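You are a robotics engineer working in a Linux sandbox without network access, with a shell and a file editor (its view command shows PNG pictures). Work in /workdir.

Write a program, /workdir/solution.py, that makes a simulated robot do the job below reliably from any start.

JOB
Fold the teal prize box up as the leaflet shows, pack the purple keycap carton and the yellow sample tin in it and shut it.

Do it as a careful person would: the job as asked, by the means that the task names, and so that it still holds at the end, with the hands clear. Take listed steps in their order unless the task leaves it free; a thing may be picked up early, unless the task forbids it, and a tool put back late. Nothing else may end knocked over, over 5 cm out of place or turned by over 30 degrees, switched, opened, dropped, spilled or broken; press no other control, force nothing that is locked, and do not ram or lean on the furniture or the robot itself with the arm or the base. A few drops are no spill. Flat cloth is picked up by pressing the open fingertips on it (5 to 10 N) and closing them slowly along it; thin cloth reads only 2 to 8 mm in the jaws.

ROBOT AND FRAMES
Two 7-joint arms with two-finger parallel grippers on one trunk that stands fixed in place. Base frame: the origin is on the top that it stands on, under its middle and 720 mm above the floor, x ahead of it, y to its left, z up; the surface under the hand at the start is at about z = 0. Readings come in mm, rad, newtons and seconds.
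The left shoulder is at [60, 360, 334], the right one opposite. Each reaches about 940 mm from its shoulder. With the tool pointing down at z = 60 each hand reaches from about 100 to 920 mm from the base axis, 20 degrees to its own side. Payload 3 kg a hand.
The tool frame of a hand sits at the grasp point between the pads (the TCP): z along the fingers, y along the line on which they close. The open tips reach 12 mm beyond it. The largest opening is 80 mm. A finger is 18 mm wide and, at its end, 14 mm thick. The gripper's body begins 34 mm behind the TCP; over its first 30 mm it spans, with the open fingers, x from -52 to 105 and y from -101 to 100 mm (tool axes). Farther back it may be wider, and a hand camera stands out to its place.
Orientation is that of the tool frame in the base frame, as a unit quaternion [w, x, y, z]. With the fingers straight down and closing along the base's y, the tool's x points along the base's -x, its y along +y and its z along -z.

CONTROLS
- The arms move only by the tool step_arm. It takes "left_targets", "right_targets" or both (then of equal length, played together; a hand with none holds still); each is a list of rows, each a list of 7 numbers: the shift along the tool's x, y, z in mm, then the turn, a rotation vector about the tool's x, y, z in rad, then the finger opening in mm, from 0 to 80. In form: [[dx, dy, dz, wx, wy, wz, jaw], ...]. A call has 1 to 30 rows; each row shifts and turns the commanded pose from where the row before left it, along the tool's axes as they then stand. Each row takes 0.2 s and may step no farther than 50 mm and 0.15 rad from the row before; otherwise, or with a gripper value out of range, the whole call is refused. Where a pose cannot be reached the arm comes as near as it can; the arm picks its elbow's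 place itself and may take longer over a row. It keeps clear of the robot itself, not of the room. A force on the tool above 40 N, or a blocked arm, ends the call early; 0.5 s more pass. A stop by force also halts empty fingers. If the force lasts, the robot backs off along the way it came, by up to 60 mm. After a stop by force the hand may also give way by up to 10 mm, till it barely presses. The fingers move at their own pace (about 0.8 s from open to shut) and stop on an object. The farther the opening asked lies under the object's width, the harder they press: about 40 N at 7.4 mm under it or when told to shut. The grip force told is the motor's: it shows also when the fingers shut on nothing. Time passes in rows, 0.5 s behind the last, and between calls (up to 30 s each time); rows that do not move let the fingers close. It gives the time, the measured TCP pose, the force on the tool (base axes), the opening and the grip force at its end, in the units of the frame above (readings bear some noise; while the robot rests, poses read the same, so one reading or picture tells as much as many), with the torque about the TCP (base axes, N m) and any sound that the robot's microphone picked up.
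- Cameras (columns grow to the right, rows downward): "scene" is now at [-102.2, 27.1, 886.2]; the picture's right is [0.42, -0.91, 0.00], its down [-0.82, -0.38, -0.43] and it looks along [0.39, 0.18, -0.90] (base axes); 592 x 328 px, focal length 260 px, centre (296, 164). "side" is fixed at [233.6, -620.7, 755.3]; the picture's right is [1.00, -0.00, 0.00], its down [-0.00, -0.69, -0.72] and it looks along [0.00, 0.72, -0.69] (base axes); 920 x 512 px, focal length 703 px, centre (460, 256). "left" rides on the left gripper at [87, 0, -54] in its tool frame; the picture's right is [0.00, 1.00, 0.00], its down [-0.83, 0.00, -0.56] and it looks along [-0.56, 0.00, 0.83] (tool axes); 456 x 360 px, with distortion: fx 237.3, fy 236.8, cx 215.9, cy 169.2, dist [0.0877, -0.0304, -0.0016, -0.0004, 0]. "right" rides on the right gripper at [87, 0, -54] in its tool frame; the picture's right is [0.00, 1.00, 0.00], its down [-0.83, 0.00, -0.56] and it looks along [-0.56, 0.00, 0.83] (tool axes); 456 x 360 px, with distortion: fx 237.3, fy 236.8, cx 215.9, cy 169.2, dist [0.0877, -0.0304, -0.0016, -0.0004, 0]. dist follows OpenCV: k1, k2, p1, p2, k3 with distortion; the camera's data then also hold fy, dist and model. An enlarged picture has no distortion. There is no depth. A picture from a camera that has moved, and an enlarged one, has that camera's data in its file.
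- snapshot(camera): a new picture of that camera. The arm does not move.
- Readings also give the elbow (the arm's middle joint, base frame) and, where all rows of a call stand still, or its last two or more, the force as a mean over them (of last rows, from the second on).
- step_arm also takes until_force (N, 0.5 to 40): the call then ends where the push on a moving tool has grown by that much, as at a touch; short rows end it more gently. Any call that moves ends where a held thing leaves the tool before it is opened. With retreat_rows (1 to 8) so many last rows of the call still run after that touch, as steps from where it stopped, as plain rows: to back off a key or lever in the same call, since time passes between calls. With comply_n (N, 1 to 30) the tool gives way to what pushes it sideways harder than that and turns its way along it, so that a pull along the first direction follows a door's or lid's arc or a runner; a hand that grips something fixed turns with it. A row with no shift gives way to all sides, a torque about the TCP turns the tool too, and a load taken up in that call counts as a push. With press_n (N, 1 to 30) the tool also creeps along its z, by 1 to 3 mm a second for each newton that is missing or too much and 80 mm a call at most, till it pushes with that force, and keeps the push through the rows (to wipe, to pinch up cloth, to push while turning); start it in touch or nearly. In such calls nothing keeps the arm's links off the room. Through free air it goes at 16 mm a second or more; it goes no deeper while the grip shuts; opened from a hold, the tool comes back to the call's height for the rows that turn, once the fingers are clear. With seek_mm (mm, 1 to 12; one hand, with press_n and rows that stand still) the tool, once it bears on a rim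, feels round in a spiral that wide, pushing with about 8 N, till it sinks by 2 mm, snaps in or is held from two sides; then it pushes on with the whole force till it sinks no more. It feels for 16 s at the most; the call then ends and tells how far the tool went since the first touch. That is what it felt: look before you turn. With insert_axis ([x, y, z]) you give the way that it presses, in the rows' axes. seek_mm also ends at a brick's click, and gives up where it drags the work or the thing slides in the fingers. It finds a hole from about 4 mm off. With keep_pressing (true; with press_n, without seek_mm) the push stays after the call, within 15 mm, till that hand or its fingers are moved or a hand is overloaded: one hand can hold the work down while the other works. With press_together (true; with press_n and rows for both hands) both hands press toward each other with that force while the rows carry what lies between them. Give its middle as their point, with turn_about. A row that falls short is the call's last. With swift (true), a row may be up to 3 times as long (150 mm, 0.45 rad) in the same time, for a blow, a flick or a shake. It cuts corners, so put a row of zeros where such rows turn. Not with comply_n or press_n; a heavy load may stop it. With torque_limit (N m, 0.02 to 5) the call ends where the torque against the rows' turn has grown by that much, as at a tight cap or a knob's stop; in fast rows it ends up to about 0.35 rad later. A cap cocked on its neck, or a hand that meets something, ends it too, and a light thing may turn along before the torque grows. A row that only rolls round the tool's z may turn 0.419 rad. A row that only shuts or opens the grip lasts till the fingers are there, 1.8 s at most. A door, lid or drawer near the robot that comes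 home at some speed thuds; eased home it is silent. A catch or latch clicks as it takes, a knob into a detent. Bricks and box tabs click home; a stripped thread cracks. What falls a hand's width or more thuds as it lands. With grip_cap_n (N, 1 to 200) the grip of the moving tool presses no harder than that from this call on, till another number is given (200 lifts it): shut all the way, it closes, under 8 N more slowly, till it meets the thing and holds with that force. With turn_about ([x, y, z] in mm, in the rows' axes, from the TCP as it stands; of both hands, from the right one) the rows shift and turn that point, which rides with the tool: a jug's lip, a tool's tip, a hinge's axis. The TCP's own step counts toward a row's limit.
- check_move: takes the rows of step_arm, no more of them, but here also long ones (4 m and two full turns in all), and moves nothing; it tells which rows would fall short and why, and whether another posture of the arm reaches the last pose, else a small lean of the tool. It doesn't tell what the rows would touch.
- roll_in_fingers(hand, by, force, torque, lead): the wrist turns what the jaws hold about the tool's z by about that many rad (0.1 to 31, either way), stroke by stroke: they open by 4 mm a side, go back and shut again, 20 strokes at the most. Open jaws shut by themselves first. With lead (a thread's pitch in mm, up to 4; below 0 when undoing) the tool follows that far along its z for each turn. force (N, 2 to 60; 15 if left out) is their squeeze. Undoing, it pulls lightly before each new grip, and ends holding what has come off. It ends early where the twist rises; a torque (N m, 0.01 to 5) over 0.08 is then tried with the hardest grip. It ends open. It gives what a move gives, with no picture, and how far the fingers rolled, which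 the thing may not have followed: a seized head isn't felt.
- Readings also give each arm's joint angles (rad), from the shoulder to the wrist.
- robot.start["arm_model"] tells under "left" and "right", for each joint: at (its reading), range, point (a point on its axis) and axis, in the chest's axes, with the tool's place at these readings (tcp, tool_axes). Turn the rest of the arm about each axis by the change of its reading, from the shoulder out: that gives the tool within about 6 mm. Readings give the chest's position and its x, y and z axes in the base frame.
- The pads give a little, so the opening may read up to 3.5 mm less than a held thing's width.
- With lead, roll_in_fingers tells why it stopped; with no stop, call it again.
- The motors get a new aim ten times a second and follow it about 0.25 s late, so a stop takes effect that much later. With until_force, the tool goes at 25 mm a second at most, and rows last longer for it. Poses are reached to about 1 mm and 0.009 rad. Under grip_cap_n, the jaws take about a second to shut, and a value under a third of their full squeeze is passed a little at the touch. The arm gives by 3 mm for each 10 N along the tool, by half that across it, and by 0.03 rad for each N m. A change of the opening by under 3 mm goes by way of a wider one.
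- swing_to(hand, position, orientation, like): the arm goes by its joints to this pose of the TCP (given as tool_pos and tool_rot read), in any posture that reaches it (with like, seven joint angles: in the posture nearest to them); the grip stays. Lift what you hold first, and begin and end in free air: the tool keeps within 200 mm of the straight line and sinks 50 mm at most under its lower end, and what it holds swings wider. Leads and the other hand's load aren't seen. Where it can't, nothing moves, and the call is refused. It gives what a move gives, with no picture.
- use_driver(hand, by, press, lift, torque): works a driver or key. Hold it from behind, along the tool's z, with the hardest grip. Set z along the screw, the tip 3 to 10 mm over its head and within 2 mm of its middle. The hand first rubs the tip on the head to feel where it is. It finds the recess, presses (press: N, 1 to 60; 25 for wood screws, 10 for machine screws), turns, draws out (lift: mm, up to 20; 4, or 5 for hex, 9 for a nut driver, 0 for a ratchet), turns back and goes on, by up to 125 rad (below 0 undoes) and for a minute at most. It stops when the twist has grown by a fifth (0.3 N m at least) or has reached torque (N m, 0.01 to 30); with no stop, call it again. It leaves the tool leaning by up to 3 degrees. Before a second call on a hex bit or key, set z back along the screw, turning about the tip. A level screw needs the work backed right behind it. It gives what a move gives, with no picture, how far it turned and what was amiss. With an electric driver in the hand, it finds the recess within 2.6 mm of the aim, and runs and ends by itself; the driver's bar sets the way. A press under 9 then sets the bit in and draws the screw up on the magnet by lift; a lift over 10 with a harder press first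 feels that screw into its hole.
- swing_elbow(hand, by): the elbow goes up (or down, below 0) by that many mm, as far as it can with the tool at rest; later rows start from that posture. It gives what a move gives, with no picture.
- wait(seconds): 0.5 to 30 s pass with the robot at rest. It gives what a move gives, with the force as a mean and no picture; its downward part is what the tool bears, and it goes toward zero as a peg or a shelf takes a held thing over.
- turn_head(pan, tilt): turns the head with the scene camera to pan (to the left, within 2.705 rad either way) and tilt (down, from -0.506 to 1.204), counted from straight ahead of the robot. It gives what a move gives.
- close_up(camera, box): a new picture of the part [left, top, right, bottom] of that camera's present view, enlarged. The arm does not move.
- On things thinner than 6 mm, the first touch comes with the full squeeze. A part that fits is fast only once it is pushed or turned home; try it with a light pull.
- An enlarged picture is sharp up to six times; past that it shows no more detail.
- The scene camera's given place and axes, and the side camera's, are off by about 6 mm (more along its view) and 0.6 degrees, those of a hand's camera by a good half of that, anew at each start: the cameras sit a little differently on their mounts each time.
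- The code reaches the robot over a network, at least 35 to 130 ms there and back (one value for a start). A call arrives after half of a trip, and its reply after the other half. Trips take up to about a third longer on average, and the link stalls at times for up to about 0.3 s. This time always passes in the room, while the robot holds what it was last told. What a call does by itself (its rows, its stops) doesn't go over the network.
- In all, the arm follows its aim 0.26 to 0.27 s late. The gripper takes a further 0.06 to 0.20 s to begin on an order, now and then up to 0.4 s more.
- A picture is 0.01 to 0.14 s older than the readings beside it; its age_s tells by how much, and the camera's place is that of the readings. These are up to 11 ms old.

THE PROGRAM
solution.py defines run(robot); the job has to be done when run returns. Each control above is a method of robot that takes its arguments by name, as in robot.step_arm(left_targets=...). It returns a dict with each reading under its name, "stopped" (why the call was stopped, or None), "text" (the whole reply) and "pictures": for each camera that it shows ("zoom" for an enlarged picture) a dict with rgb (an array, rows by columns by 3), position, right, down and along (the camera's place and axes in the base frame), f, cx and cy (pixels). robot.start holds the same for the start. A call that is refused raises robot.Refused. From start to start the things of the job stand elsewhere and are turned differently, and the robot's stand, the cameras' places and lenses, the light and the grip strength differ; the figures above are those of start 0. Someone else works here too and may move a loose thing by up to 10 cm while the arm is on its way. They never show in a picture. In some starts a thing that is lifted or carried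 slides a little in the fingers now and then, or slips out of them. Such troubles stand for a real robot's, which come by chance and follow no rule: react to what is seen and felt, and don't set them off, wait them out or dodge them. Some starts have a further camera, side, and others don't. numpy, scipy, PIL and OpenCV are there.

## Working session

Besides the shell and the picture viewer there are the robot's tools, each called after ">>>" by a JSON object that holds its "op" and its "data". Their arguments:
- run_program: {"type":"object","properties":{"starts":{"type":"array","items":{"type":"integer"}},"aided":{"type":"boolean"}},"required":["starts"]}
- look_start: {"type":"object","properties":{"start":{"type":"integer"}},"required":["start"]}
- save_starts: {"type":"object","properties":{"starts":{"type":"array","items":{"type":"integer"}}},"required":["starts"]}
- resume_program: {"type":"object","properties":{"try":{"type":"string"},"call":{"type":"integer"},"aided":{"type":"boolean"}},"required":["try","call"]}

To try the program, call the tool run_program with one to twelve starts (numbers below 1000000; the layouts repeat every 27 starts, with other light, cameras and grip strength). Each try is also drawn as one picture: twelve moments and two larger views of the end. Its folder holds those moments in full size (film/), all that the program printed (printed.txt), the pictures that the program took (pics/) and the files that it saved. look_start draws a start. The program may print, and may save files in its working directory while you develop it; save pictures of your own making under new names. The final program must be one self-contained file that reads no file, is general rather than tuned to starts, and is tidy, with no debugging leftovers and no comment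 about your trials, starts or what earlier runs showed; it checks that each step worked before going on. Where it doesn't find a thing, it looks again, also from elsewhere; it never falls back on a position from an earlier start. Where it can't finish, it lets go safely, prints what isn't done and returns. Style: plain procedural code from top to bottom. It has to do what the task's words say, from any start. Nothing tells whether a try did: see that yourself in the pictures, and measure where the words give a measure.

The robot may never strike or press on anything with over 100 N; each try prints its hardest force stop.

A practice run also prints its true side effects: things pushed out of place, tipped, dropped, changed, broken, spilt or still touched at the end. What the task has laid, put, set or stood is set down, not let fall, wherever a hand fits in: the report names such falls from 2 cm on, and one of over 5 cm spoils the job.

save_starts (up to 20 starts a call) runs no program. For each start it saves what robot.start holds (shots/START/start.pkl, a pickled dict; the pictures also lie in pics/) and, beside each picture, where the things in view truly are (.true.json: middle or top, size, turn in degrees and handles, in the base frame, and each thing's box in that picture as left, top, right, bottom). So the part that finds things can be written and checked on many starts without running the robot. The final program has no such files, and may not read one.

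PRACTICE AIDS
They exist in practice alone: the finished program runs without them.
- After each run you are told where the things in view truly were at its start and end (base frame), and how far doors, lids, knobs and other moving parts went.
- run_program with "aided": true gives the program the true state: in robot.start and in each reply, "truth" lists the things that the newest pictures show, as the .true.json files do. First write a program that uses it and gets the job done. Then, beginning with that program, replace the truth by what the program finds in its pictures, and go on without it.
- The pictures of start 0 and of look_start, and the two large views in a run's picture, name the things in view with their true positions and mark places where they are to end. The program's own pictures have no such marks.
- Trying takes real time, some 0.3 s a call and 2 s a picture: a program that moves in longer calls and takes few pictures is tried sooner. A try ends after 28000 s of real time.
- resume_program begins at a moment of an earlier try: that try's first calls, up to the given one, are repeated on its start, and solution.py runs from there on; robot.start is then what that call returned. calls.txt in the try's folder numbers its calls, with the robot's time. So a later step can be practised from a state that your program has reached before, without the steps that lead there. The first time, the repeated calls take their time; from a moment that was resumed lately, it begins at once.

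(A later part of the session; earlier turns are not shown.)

```bash
cd /workdir; ls; wc -l src/*; cat fin.sh mk.sh; ls runs | tail -15
```

```text
__pycache__
arm.py
d.sh
exp.py
fake.py
feas.py
feas1.py
fin.sh
fk.sh
geo.py
k2.py
kin.py
l.sh
last.sh
lg.sh
lib0.py
lid.sh
maps.py
mk.sh
mont.py
ov.py
pics
pr.py
pr2.py
prim.py
runs
s.sh
shots
solution.py
src
start0
t.py
tmp
vis.py
xl.sh
xr.sh
   137 src/a_kin.py
    70 src/b_box.py
   161 src/c_move.py
   240 src/d2_see.py
   234 src/d3_room.py
   251 src/d_plan.py
    59 src/dbg.py
   393 src/e_steps.py
   440 src/f_do.py
   217 src/g_run.py
    23 src/truth_room.py
    85 src/x_common.py
    29 src/x_exp.py
    23 src/x_jam.py
     6 src/x_mix.py
    36 src/x_roll.py
     1 src/x_sab.py
     1 src/x_sab2.py
  2406 total
#!/bin/sh
# final build, without the debugging layer
cd /workdir/src; cat a_kin.py b_box.py c_move.py d_plan.py d2_see.py d3_room.py e_steps.py f_do.py g_run.py | grep -v '#D$' > ${1:-../solution.py}; python3 -m py_compile ${1:-../solution.py}
#!/bin/sh
cd /workdir/src; cat a_kin.py b_box.py c_move.py d_plan.py d2_see.py d3_room.py e_steps.py f_do.py g_run.py dbg.py $1 > ../solution.py; python3 -m py_compile ../solution.py
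084_start48
084_start51
084_start53
085_start35
085_start37
085_start38
085_start40
085_start45
085_start53
085_start54
085_start55
085_start56
085_start59
085_start61
085_start63
```

```bash
cd /workdir; cat src/f_do.py src/g_run.py
```

```text
# ---------------------------------------------------------------- working on the box

def at(point):
    return placed(state['pose'], point)


def toward(direction):
    return pose_axes(state['pose']) @ direction


def touch(hand, shift, force=2.):
    """Move slowly until something is felt; returns where the tool then is."""
    if not move(hand, [aim(hand)[0] + shift], step=0.8, until_force=force):
        raise Trouble('the %s hand felt nothing where it should have' % hand)
    return tool_pose(hand)[0]


def take_places(plan):
    """Bring the hands over their work, and hold the card down with the holding one."""
    goals = {role['hand']: role['q'][0] for role in sorted(plan.values(), key=lambda role: -np.abs(role['q'][0] - HOME)[:2].sum())}
    travel({hand: HOME for hand in HANDS if hand not in goals} | goals)
    for role in plan.values():
        move(role['hand'], [on_box(*role['keys'][0])], role.get('jaw', 0))
    check_box(goals)
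    if 'holder' not in plan:
        return
    holder = plan['holder']
    hand, (p, R) = holder['hand'], on_box(*holder['keys'][1])
    if holder.get('pinch'):
        pinch(hand, p, R)
    else:
        if holder['arc']:
            move(hand, list(at(np.array(holder['arc']))) + [p + 8 * UP] * 2 + [p + 4 * UP])
            ang('rocked')  #D
        else:
            lower(hand, p + 4 * UP, R)
        touch(hand, -11 * UP, 4)
    keep_pressing(hand, holder.get('press', 26))


def pinch(hand, p, R):
    """Take a standing panel firmly between the fingers."""
    move(hand, [(p - depth * R[:, 2], R) for depth in (36, 24)])
    settle(hand)
    move(hand, [p - depth * R[:, 2] for depth in (10, 3, 0, 0)])
    move(hand, [p] * 5, 0)
    ang('pinched')  #D
    if not 1.2 < reading(hand, 'opening') < 13:
        raise Trouble('the %s hand did not get hold of the card' % hand)


def leave_places(plan):
    for name in ('worker', 'holder')[:len(plan)]:
        role = plan[name]
        hand = role['hand']
        if role.get('pinch'):
            move(hand, [aim(hand)[0]] * 2, 30)
        if role.get('arc'):
            move(hand, list(at(np.array(role['arc'][::-1]))))
        rise(hand, role['keys'][0][0][2])
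        move(hand, [on_box(*role['keys'][0])])


def back_off(first=None):
    """After a mishap, let go of the card and lift the hands clear, beginning with the one named."""
    state['aim'], state['pressing'] = {hand: tool_pose(hand) for hand in HANDS}, {}
    height = hover_over(state['bends'])
    for hand in sorted(HANDS, key=lambda hand: hand != first):
        with suppress(Trouble):
            if hand in free_hands() and 1 < reading(hand, 'opening') < 40:
                stay(hand, 2, jaw=44)
        try:
            if aim(hand)[0][2] < height - 10:
                rise(hand, height)
        except Trouble:
            with suppress(Trouble):
                move(hand, [aim(hand)[0] - 30 * aim(hand)[1][:, 2]])


def feel_edge(hand, p, R, out):
    """From p beside the card, feel for its edge just over the table. Returns the tool's place there."""
    lower(hand, p + 3 * UP, R)
    p = p + 1.2 * UP
    move(hand, [p + UP, p, p - out])
    felt = touch(hand, -16 * out + UP * np.clip(p[2] - tool_pose(hand)[0][2], -0.5, 1))
    return aim(hand)[0] + UP * np.clip(TIP + 0.9 - felt[2], -1, 0.5)


def lever_up(role, rest):
    """Squeeze a panel by its edge, lead that up and let it spring back. Returns by how much the edge was felt off its place."""
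    hand, part, out = role['hand'], role['part'], toward(role['out'])
    p, R = on_box(*role['keys'][1])

    def edge_at(angle, squeeze):
        return toward(turned(part['axis'], angle) @ ((part['reach'] - squeeze) * part['out'] - 1.5 * UP))

    for attempt in range(3):
        start = feel_edge(hand, p + 2 * attempt * out, R, out) - edge_at(rest, 0)
        error = out * ((start + edge_at(0, 0) - p) @ out + 6)
        log('    edge error', error @ out)  #D
        move(hand, [start + edge_at(rest, squeeze) for squeeze in (2, 4.5, 6.5, 6.5)])
        move(hand, [start + edge_at(angle, np.interp(angle, [0, 20, 50], [6.5, 8.5, 6.5]))
                    for angle in rest + (50 - rest) * np.linspace(0.1, 1, 11) ** 1.4])
        ang('lifted')  #D
        if reading(hand, 'contact_force') @ out > 2.5:
            move(hand, [start + edge_at(angle, (angle - 50) / 4.7) for angle in np.linspace(50, 22, 6)] + [start + edge_at(22, -9)])
            ang('rest')  #D
            return error
        rest = max(rest, 4)
    raise Trouble('the fingers slip off the edge')


def fold_flat(plan):
    """Raise a flat panel, get the fingers behind it, and push it over far enough for it to stay up."""
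    role = plan['worker']
    hand, part, peak, leaning = role['hand'], role['part'], role['peak'], role['keys'][3][1]
    rest, error = state['bends'].get(role['name'], 0.), 0.

    def behind(angle, gap=0.):
        lap = np.interp(angle, [22, 60, 125, 170], [8, 15, 15, 6])
        p, R = on_box(against(part, angle, leaning, lap) + gap * part['out'], leaning)
        return p + error, R

    if rest < 25:
        rest, error = 22., lever_up(role, max(rest - 4, 0))
    else:
        lower(hand, *behind(rest, 16))
    move(hand, [behind(rest, 7), behind(rest, 2)], step=8)
    move(hand, [behind(angle, -1) for angle in np.arange(rest, 70, 4)] + [
        behind(angle) for angle in (*np.arange(max(rest, 74), peak - 18, 6), *np.linspace(peak - 15, peak, 6))])
    ang('peak')  #D
    pause(7)
    rest = 0.65 * (peak - 16) - 12
    move(hand, [behind(angle) for angle in np.linspace(peak, rest, 7)] + [behind(rest, 8)])
    move(hand, [(aim(hand)[0] + 40 * UP, on_box(*role['keys'][1])[1])])
    ang('done')  #D


def best_grip(way):
    """The hand, grip and posture that take the box farthest along a row of poses."""
    options = grips(state['bends'])
    best = (-99., None)
    for hand in free_hands():
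        found = ways(hand, options, way[:1], 80).get(0)
        if found is None:
            continue
        other = chain(OTHER[hand], HOME)[2]
        p, R = (np.array([options[i]['keys'][1][k] for i in found['choice']]) for k in (0, 1))
        spots = np.array([options[i]['spot'] for i in found['choice']])
        above = np.array([options[i]['keys'][0][0] for i in found['choice']])
        q, room = found['q'][:, 1], np.minimum(found['room'], ball_gap(found['balls'], other).min(-1) - 4).clip(None, ROOMY)
        for count, pose in enumerate(way[1:], 2):
            q = follow(hand, q, placed(pose, p), pose_axes(pose) @ R)
            free, balls = freedom(hand, q)
            room = np.min([room, free, ball_gap(balls, other) - 4, lookup(state['table'], placed(pose, spots)) - 20], 0)
            free, balls = freedom(hand, follow(hand, q, placed(pose, above), pose_axes(pose) @ R))
            lifted = np.minimum(free, ball_gap(balls, other) - 4)
            score = 40 * count / len(way) + 10 * (count == len(way)) + np.minimum(room, lifted) - found['cost'] / 2
            score[np.minimum(room, lifted) < 3] = -99
            i = score.argmax()
            if score[i] > best[0]:
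                best = score[i], dict(options[found['choice'][i]], hand=hand, q=found['q'][i], way=way[:count])
    if best[1] is None:
        raise Trouble('no hand can take hold of the box to slide it')
    return best[1]


def slide(way):
    """Slide the box some way along a row of poses, by a standing panel or, while it is flat, by pressing on it."""
    flat = is_flat()
    role = best_grip(way[:6] if flat else way)
    hand, way, (p, R) = role['hand'], role['way'], role['keys'][1]
    log('SLIDE', hand, role.get('name', role['spot']), len(way), way[-1] * [1, 1, 57.3])  #D
    travel({OTHER[hand]: HOME, hand: role['q'][0]})
    move(hand, [on_box(*role['keys'][0])], role.get('jaw', 40))
    check_box([hand])
    if flat:
        lower(hand, *on_box(p + 4 * UP, R))
        touch(hand, -11 * UP)
        press = {'press_n': 15, 'insert_axis': (-R[2]).tolist()}
        stay(hand, 3, **press)
        for pose in way[1:]:
            move(hand, [(np.append(placed(pose, p)[:2], aim(hand)[0][2]), pose_axes(pose) @ R)], step=4, turn=0.03, **press)
            state['pose'] = pose
        lag = np.clip(np.degrees(way[-1, 2] - way[0, 2]), -5, 5)
        move(hand, [(aim(hand)[0], turned(UP, lag) @ aim(hand)[1])], turn=0.03, **press)
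    else:
        pinch(hand, *on_box(p, R))
        poses = [(placed(pose, p + 2 * UP), pose_axes(pose) @ R) for pose in (state['pose'], *way[1:])]
        try:
            move(hand, poses + [poses[-1][0] - 2 * UP] * 2, step=25, turn=0.1)
        finally:
            axes = aim(hand)[1] @ R.T
            state['pose'] = np.append((aim(hand)[0] - axes @ p)[:2], np.arctan2(axes[1, 0], axes[0, 0]))
        move(hand, [aim(hand)[0]] * 3, 30)
    rise(hand)
    ang('let go')  #D


def fold_ear(plan):
    """Take an ear loosely between the fingers and swing it round its crease, far enough for it to stay."""
    role = plan['worker']
    hand, rest = role['hand'], state['bends'].get(role['name'], 0.)

    def arc(start, end):
        return [on_box(*on_ear(role['name'], angle, role['facing'])) for angle in np.linspace(start, end, int(abs(end - start) / 7) + 2)]

    p, R = arc(rest, rest)[0]
    lower(hand, p, R)
    stay(hand, 3)
    move(hand, [p] * 4, 5.5)
    ang('forked')  #D
    move(hand, arc(rest, 148))
    pause(5)
    ang('peak')  #D
    move(hand, arc(148, 86))
    move(hand, [aim(hand)[0]] * 2, 22)
    ang('done')  #D


def tip_tray(plan):
    """Tip the tray onto a wall and set it down again, which leaves that wall raised."""
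    role = plan['worker']
    hand, (p, R) = role['hand'], role['keys'][1]
    pinch(hand, *on_box(p, R))
    way = [on_box(*tipped(role['name'], p, R, angle)) for angle in np.linspace(0, role['peak'], 20)]
    try:
        move(hand, way)
        ang('tipped')  #D
    finally:
        reached = np.argmin([np.linalg.norm(spot - aim(hand)[0]) for spot, axes in way])
        if reading(hand, 'opening') > 1.2:
            move(hand, way[reached:8:-1])
            if 'holder' in plan:
                rise(plan['holder']['hand'])
            move(hand, way[min(reached, 8)::-1])
    ang('back')  #D
    stay(hand, 2, jaw=30)
    ang('done')  #D


def roll_front(plan):
    """Roll the front wall, its top and the inner wall over the ears, then pinch, press and smooth them till the tabs click."""
    role = plan['worker']
    hand, R, clicks = role['hand'], on_box(*role['keys'][1])[1], state['clicks']

    def shifted(p, S=role['keys'][1][1]):
        return on_box(p + role['shift'], S)

    def astride(jaw):
        return at(np.array([0, -77.5 + jaw / 2, 12 + TIP]) + role['shift'])

    above, beside, against_side = at(np.array(role['nudge']))
    move(hand, [(above, R)])
    lower(hand, beside, R)
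    move(hand, [against_side] * 3, step=4)
    ang('nudged')  #D
    move(hand, [beside], step=6)
    move(hand, [above, on_box(*role['keys'][0])])
    ang('nudge off')  #D
    way = [shifted(*pose) for pose in role['way']]
    lower(hand, *way[0])
    move(hand, [way[0][0] + k * (way[1][0] - way[0][0]) for k in (0.3, 0.6)])
    if is_creased(state['bends']):
        ang('behind')  #D
        move(hand, way[1:])
        ang('hooked')  #D
        for jaw in (58, 36):
            move(hand, [shifted(*astride_front(90, 30, jaw, role['facing']))] * 2)
            stay(hand, 2, jaw=jaw)
        ang('narrowed')  #D
        move(hand, [shifted(*astride_front(90, lean, 36, role['facing'])) for lean in range(25, -1, -5)] + [astride(36)], step=4)
    else:
        arc = [pusher(np.array([0, -55 + 37 * np.cos(a), 57 - 37 * np.sin(a)])) for a in np.radians(np.arange(0, 53, 4))]
        move(hand, way[1:] + [shifted(p) for p in (*arc, *np.linspace(arc[-1], pusher(np.array([0, -35., 12])), 6))])
    ang('rolled')  #D
    if 'rolled' in SABOTAGE and state['tries']['inner wall'] == 1:  #D
        raise Trouble('sabotage')  #D
    for jaw in (44, 26):
        move(hand, [astride(jaw)] * 3, jaw)
    for attempt in range(4):
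        move(hand, [astride(14)] * 6, 0)
        ang('pinched')  #D
        if 'pinched' in SABOTAGE and state['tries']['inner wall'] == 1:  #D
            pause(5)  #D
            raise Trouble('sabotage')  #D
        move(hand, [astride(10)] * 5, 8)
        ang('light')  #D
        with suppress(Trouble):
            stay(hand, 12, press_n=28)
            ang('pressed')  #D
            stay(hand, 3, jaw=26)
            move(hand, [np.append(astride(jaw)[:2], aim(hand)[0][2]) for jaw in np.repeat([10, 17, 23, 27], 4)], press_n=26)
        ang('smoothed')  #D
        move(hand, [aim(hand)[0] + 14 * UP] * 3, 26)
        settle(hand)
        ang('done')  #D
        if state['clicks'] > clicks:
            return
        move(hand, [astride(26)] * 2, step=4)
    raise Trouble('the tabs do not click')


def make_room(hand, name, pose, R, views):
    """Drag a prize a little way by its top, to where the fingers have most room beside it."""
    taken = (state['heights'] > 0) | cells_under_box() | ~state['table top']
    for other in state['prizes'].keys() - {name}:
        seen = find_prize(views, other, cells_within(pose, (260, 260)))
        taken |= cells_within(state['prizes'][other] if seen is None else seen, PRIZES[other]['size'])
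    shifts = np.array([turned(UP, angle) @ (26 * U) for angle in range(0, 360, 30)])
    around = placed(pose, np.array([(u, v, 0.) for u in (-32, 32) for v in (-45, -15, 15, 45)]))
    room = lookup(np.minimum(signed_distance(taken), state['stand']), around + shifts[:, None])
    top = tip_at(pose * [1, 1, 0] + 32 * UP, R)
    free = freedom(hand, follow(hand, np.tile(joints(hand), (len(shifts), 1)), top + shifts, R))[0]
    shift = shifts[np.argmax(np.minimum(room, 20).sum(1) + 8 * np.minimum(free, 0))]
    move(hand, [top + 20 * UP] * 5, 0)
    move(hand, [top], step=10)
    touch(hand, -22 * UP, 3)
    press = {'press_n': 8, 'insert_axis': (-R[2]).tolist()}
    stay(hand, 3, **press)
    move(hand, [aim(hand)[0] + shift] * 3, step=3, **press)
    ang('dragged')  #D


def pick_up(name, role):
    """Look at a prize from above, feel for what it lies on, and lift it."""
    hand, pose = role['hand'], state['prizes'][name]
    travel({OTHER[hand]: HOME, hand: role['q'][0]})
    (above, R), (p, _) = role['keys']
    views = []
    for higher in (0, 50):
        move(hand, [(placed(pose, above + higher * UP), pose_axes(pose) @ R)], role['jaw'])
        views.append(picture(hand))
        seen = find_prize(views, name, cells_within(pose, (90, 90)))
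        trace_prize(name, seen, views)  #D
        if seen is not None:
            break
    else:
        raise Trouble('the %s is not where it was' % name)
    seen[2] = pose[2] + wrapped(2 * (seen[2] - pose[2])) / 2
    if pose_distance(seen * [1, 1, 0.4], pose * [1, 1, 0.4]) > 30:
        raise Trouble('the %s has been moved' % name)
    p, R = placed(seen, p), pose_axes(seen) @ R
    lower(hand, p + 15 * UP, R)
    if touch(hand, -33 * UP, 3)[2] > p[2] - 1.5:
        move(hand, [p + 40 * UP])
        make_room(hand, name, seen, R, views)
        raise Trouble('the fingers are not beside the %s' % name)
    move(hand, [aim(hand)[0] + GRIP_HEIGHT * UP])
    stay(hand, 1, jaw=0)
    ang('gripped')  #D
    if not holds_prize(hand):
        stay(hand, 1, jaw=role['jaw'])
        raise Trouble('the %s hand did not get hold of the %s' % (hand, name))
    width, length = PRIZES[name]['size']
    corners = np.array([(u * width, v * length, 15.) for u in (-0.4, 0.4) for v in (-0.5, 0, 0.5)])
    state['held'] = dict(role, name=name, origin=(p, R), corners=(placed(seen, corners) - p) @ R)
    move(hand, [aim(hand)[0] + 8 * UP, np.append(p[:2], above[2])], step=15)
    if not holds_prize(hand):
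        raise Trouble('the %s slipped out of the fingers' % name)


def set_down(hand, p, R):
    """Lower the held prize till it rests on something near this pose, and let go."""
    if not holds_prize(hand):
        raise Trouble('the prize slipped out of the fingers')
    move(hand, [(p + 70 * UP, R)])
    move(hand, [p + 26 * UP], step=10)
    touch(hand, -36 * UP, 4)
    ang('set down %.1f' % (aim(hand)[0][2] - p[2]))  #D
    state['held'] = None
    stay(hand, 2, jaw=reading(hand, 'opening') + 8)


def put_in(plan):
    set_down(plan['worker']['hand'], *on_box(*plan['worker']['keys'][1]))


def shut_lid(plan):
    """Push the lid over from behind, back the box up, steer the flap in from the front, and press the lid home."""
    role, rear, front = plan['worker'], plan['worker']['hand'], plan['holder']['hand']
    R, (holding, S) = role['keys'][-1][1], plan['holder']['keys'][1]
    across = holding[0] * U

    def thumb(lid, flap, down):
        return at(on_flap(lid, flap, S, down) + across)

    def lid_to(angle, jaw=LID_JAW):
        move(rear, [at(astride_lid(angle, R, jaw))], jaw, step=2.5)
        ang('lid %d' % angle)  #D

    move(rear, list(at(np.array(role['approach']))), step=20)
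    move(rear, list(at(np.array(role['way']))))
    ang(120)  #D
    state['bends'] = state['bends'] | SPRUNG_LID
    if role['fresh']:
        move(rear, [at(astride_lid(36, R))], LID_JAW, step=8)
    lid_to(46, state['jaw'][rear])
    move(front, list(at(holding + np.array([[0, -14, 9], [0, -55, 12], [0, -55, 65]]))))
    settle(front)
    ang('off')  #D
    lid_to(63, state['jaw'][rear])
    flap = min(state['bends']['lid flap'], 65)
    if 'lid' in SABOTAGE and role['fresh']:  #D
        lid_to(75), lid_to(88), lid_to(60)  #D
        raise Trouble('sabotage')  #D
    for more in (0, 6, 10):
        more -= 20 * ('flap' in SABOTAGE and role['fresh'] and more == 0)  #D
        lid_to(63)
        move(front, [thumb(63, flap - 4, 26) - depth * toward(S[:, 2]) for depth in (22, 12, 6, 0)])
        move(front, [thumb(63, angle, 26) for angle in np.linspace(flap, 104 + more, 15)])
        ang('bent')  #D
        for lid, angle, down, then in ((63, 109 + more, 32, 67), (67, 112 + more, 28, 71), (72, 114 + more, 26, 80), (76, 100, 17, 83)):
            move(front, [thumb(lid, angle, down)], step=3)
            lid_to(then)
        caught = reading(rear, 'contact_force')[2] > 12
        move(front, list(aim(front)[0] + np.array([[0, -4, 0], [0, -9, 1], [0, -25, 5], [0, -25, 45]]) @ pose_axes(state['pose']).T))
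        ang('let go')  #D
        if not caught:
            break
        move(front, [at(holding + [0, -55, 65])])
    else:
        lid_to(63)
        raise Trouble('the flap does not go in')
    lid_to(87)
    lid_to(92)
    top = at(tip_at(across + [0, -42, 57], S))
    move(front, [top + 40 * UP, top + 32 * UP])
    move(front, [top + 12 * UP], step=3)
    ang('half')  #D
    move(front, [top - 14 * UP], step=1.5, until_force=14)
    pause(6)
    state['lid home'] = tool_pose(front)[0][2] < top[2] - 3
    ang('pressed %.1f' % (tool_pose(front)[0] - top)[2])  #D
    move(front, [aim(front)[0] + 15 * UP, aim(front)[0] + 50 * UP])
    move(rear, [aim(rear)[0] + 5 * UP] * 4)
    move(rear, [aim(rear)[0] + (toward(V) + UP) * shift for shift in (3, 8, 25)])
    ang('clear')  #D


# ---------------------------------------------------------------- the job

SIDES = ['left side', 'right side']
EARS = ['left front ear', 'right front ear', 'left back ear', 'right back ear']
WINGS = ['left lid wing', 'right lid wing']
STAGES = [SIDES, EARS, ['front wall'], ['inner wall'], ['back wall'], WINGS + ['lid flap'], *[[name] for name in PRIZES], ['lid']]
ENOUGH = {**dict.fromkeys(SIDES, 70), **dict.fromkeys(EARS, 62), **dict.fromkeys(WINGS, 82),
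          'front wall': 14, 'inner wall': 88, 'back wall': 10, 'lid flap': 42, 'lid': 86}


def is_done(name):
    """Whether a step is done. The back wall only needs its crease for now, as it is raised for good with the lid."""
    if name in PRIZES:
        return name not in state['prizes']
    if name == 'back wall' and (state['tries'][name] > 3 or any(map(is_done, WINGS + ['lid flap']))):
        return True
    if name == 'front wall' and is_creased(state['bends']):
        return True
    if name == 'lid' and not state['lid home']:
        return False
    return state['bends'].get(name, 0) >= ENOUGH[name] or any(is_done(ear) for ear in EARS if PANELS[ear]['parent'] == name)


def step_for(name):
    """What a step asks of the hands, the function that does it, and the folding angles that it may end at, the expected first."""
    bends = state['bends']

    def angles(expected):
        return [{name: angle} for angle in (expected, *np.arange(-48. if name in EARS else 0., expected + 5, 4))]

    if name in PRIZES:
        return dict(put_step(name), act=put_in, outcomes=[{}])
    if name in EARS:
        return dict(ear_step(name, bends), act=fold_ear, outcomes=angles(85))
    if name == 'front wall':
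        return dict(tip_step(name, 52, [(48, 25), (48, 12), (48, 38), (20, 25), (20, 12)], bends), act=tip_tray, outcomes=angles(23))
    if name == 'back wall':
        return dict(tip_step(name, 79, [(-42, 25), (-42, 40), (-10, 28), (-42, 10), (-10, 12), (25, 28), (25, 12)], bends),
                    act=tip_tray, outcomes=angles(20))
    if name == 'inner wall':
        shut = dict.fromkeys(LOCKED, 90.)
        sprung = [{**shut, **bends, 'front wall': front, 'wall top': 0.55 * bend, name: 0.45 * bend}
                  for front in np.arange(10., 90, 8) for bend in np.arange(0., 151, 15)]
        return dict(roll_step(bends), act=roll_front, outcomes=[shut | {name: 80.}, *sprung], latched=[shut])
    if name == 'lid':
        ajar = [{'back wall': 89., name: lid, 'lid flap': 85.} for lid in (93., 84., 76.)]
        ajar += [{'back wall': back, name: lid, 'lid flap': 56.} for back in np.arange(26., 91, 8) for lid in np.arange(0., 81, 10)
                 if back < 52 and lid < 55 or lid > 35]
        return dict(lid_step(bends), act=shut_lid, outcomes=[*ajar, {}])
    peak, rest = (147, 83) if name in SIDES else (168, 94) if name in WINGS else (108, 57)
    return dict(flat_step(name, peak, bends), act=fold_flat, outcomes=angles(rest))


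def rate(name, step, poses):
    """Scores and plans for a step at these poses of the box; no panel that it raises may lie under the robot's stand."""
    rim = step.get('raised', rim_points({**state['bends'], name: state['bends'].get(name, 0) + 15}))
    rim = placed(poses, rim[rim[:, 2] > 4])
    free = np.nonzero(np.where(rim[..., 2] > 240, lookup(state['space'], rim) - 35, lookup(state['stand'], rim)).min(-1) > -4)[0]
    found = dict(zip(free, assignments(step, poses[free]))) if len(free) else {}
    return [found.get(i, (-99., None)) for i in range(len(poses))]


def choose_place(steps, shunned):
    """A pose of the grid that is easy to get to and serves these steps well, and the best of their scores there.

    If a quick search finds none that is good, the likeliest poses are gone through one by one.
    """
    effort, before, room = pose_graph(state['bends'])
    poses = POSES.reshape(-1, 3)
    price = effort / (50 if is_flat() else 150) + np.clip(20 - room, 0, None) / 3
    for pose in shunned:
        price[pose_distance(poses, pose) < 45] += 8
    free = np.nonzero((room > 3) & np.isfinite(effort))[0]
    free = free[np.argsort(price[free] / 2 - state['random'].gumbel(size=len(free)))]
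    scores = np.full((len(steps), len(poses)), -99.)

    def values():
        return scores.max(0) + 4 * (scores > 12).sum(0) - price

    def good_enough():
        return scores[:, values().argmax()].max() > 14

    for batch in np.split(free, [400, 1000, 2000, 3500, 5000])[:-1]:
        if len(batch) and not good_enough():
            scores[:, batch] = [[score for score, plan in rate(name, step, poses[batch])] for name, step in steps.items()]
    likely = np.minimum(scores, HALF_WAY + 2) - price / 2 + state['random'].gumbel(0, 1.5, scores.shape)
    for k, i in zip(*np.unravel_index(np.argsort(-likely.ravel())[:90], scores.shape)):
        if scores[k, i] > -99 and not good_enough():
            scores[k, i] = rate(*list(steps.items())[k], poses[[i]])[0][0]
    best = np.where(scores.max(0) > -10, values(), -np.inf).argmax()
    if scores[:, best].max() <= -10:
        raise Trouble('there is no place where the arms could work on the box')
    log('PLACE', poses[best] * [1, 1, 57.3], 'score %.0f effort %.0f room %.0f free %d good %d' % (scores[:, best].max(), effort[best], room[best], len(free), (scores > 0).sum()))  #D
    return best, scores[:, best].max()


def place_prize(name, views):
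    """Note where a prize now is, or strike it off if it lies in the box."""
    state['prizes'][name] = pose = see_prize(name, views)
    if (np.abs((pose - state['pose']) * [1, 1, 0] @ pose_axes(state['pose']))[:2] < [75, 60]).all():
        del state['prizes'][name]
    update_map()


def carry_out(name, step, plan):
    """Try a step once, then look at what came of it."""
    clicks, outcomes, in_doubt = state['clicks'], [{}], False
    try:
        if name in PRIZES and not state['held']:
            pick_up(name, step['pick'])
        take_places(plan)
        outcomes = step['outcomes']
        step['act'](plan)
        leave_places(plan)
    except Trouble as why:
        print('%s: %s' % (name, why))
        back_off(plan['worker']['hand'])
        in_doubt = len(outcomes) > 1
    views = [picture(role['hand']) for role in plan.values()]
    views = see_box(state['clicks'] > clicks and step.get('latched') or outcomes, views, in_doubt)
    if name in PRIZES and not state['held']:
        place_prize(name, views)


def undone():
    """The steps that are still to do, stage by stage."""
    stages = [[name for name in names if not is_done(name)] for names in STAGES]
    return [names for names in stages if names]


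def work_through():
    """Do the steps of a stage in whichever order suits. Where the arms cannot get at any of them, slide the box first."""
    tries, goal, wanted, failed, shunned = state['tries'], None, 10., [], []
    for turn in range(100):
        if not undone():
            return
        steps = {name: step_for(name) for name in undone()[0] if tries[name] < 7}
        if not steps:
            break
        for name, step in steps.items():
            for option in step['worker'] + step.get('holder', []):
                option['cost'] = option.get('cost', 0) + state['random'].normal(0, 3 * min(tries[name], 2))
        rated = {name: rate(name, step, state['pose'][None])[0] for name, step in steps.items()}
        name = max(rated, key=lambda name: rated[name][0])
        score, plan = rated[name]
        score -= 8 * sum(pose_distance(pose, state['pose']) < 45 for pose in failed[1:])
        if goal is not None and pose_distance(POSES.reshape(-1, 3)[goal], state['pose']) < 15:
            goal, wanted, shunned = None, wanted - 6, shunned + [state['pose']]
        if not grips(state['bends'], (0,)):
            wanted = score
        if (not plan or score < wanted) and goal is None:
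            goal, best = choose_place(steps, failed[1:] + shunned[1:])
            wanted = min(best - 3, (4 if is_flat() else 12) - 3 * len(shunned))
        if plan and score >= wanted:
            trace_plan(name, score, plan)  #D
            tries[name] += 1
            carry_out(name, steps[name], plan)
            goal, wanted, failed, shunned = None, 10., [] if is_done(name) else failed + [state['pose']], []
            continue
        start = state['pose']
        try:
            slide(way_to(goal, pose_graph(state['bends'])[1]))
        except Trouble as why:
            print('sliding the box: %s' % why)
            back_off()
            start = None
        see_box()
        if start is None or pose_distance(start, state['pose']) < 10:
            goal, wanted, shunned = None, wanted - 6, shunned + 2 * [POSES.reshape(-1, 3)[goal]]
    raise Trouble('a step would not work')


def do_job():
    """Work through the steps. Where that comes to a halt, look at everything anew and go on, twice at the most."""
    for attempt in range(2):
        try:
            return work_through()
        except Trouble as why:
            print('Looking again, since %s.' % why)
            back_off()
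            views = see_box(in_doubt=True)
            for name in [] if state['held'] else list(state['prizes']):
                place_prize(name, views)
    work_through()


def give_up():
    """Put back a prize that is still in the hand, and get the arms out of the way."""
    back_off()
    held = state['held']
    if held:
        travel({OTHER[held['hand']]: HOME, held['hand']: held['q'][0]})
        set_down(held['hand'], *held['origin'])
        rise(held['hand'])
    park()


def run(robot):
    state.update(robot=robot, random=np.random.default_rng(0), tries=Counter(), clicks=0, held=None, pressing={},
                 pose=np.zeros(3), bends={}, prizes=dict.fromkeys(PRIZES), heights=np.zeros(SHAPE[:2]),
                 mounts=np.zeros((3, 6)), whites=np.ones((3, 3), 'f4'))
    note(robot.start)
    state['aim'] = {hand: tool_pose(hand) for hand in HANDS}
    state['jaw'], state['lid home'] = dict.fromkeys(HANDS, 80.), False
    state['passed'], state['refused'] = ({hand: [] for hand in HANDS} for _ in range(2))
    try:
        survey()
        do_job()
        print('The box is folded, packed and shut.')
    except (Trouble, robot.Refused) as why:
        print('Not finished, since %s. Not done: %s.' % (why, ', '.join(sum(undone(), []))))
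        try:
            give_up()
        except (Trouble, robot.Refused) as why:
            print('The arms could not be put away, since %s.' % why)
```

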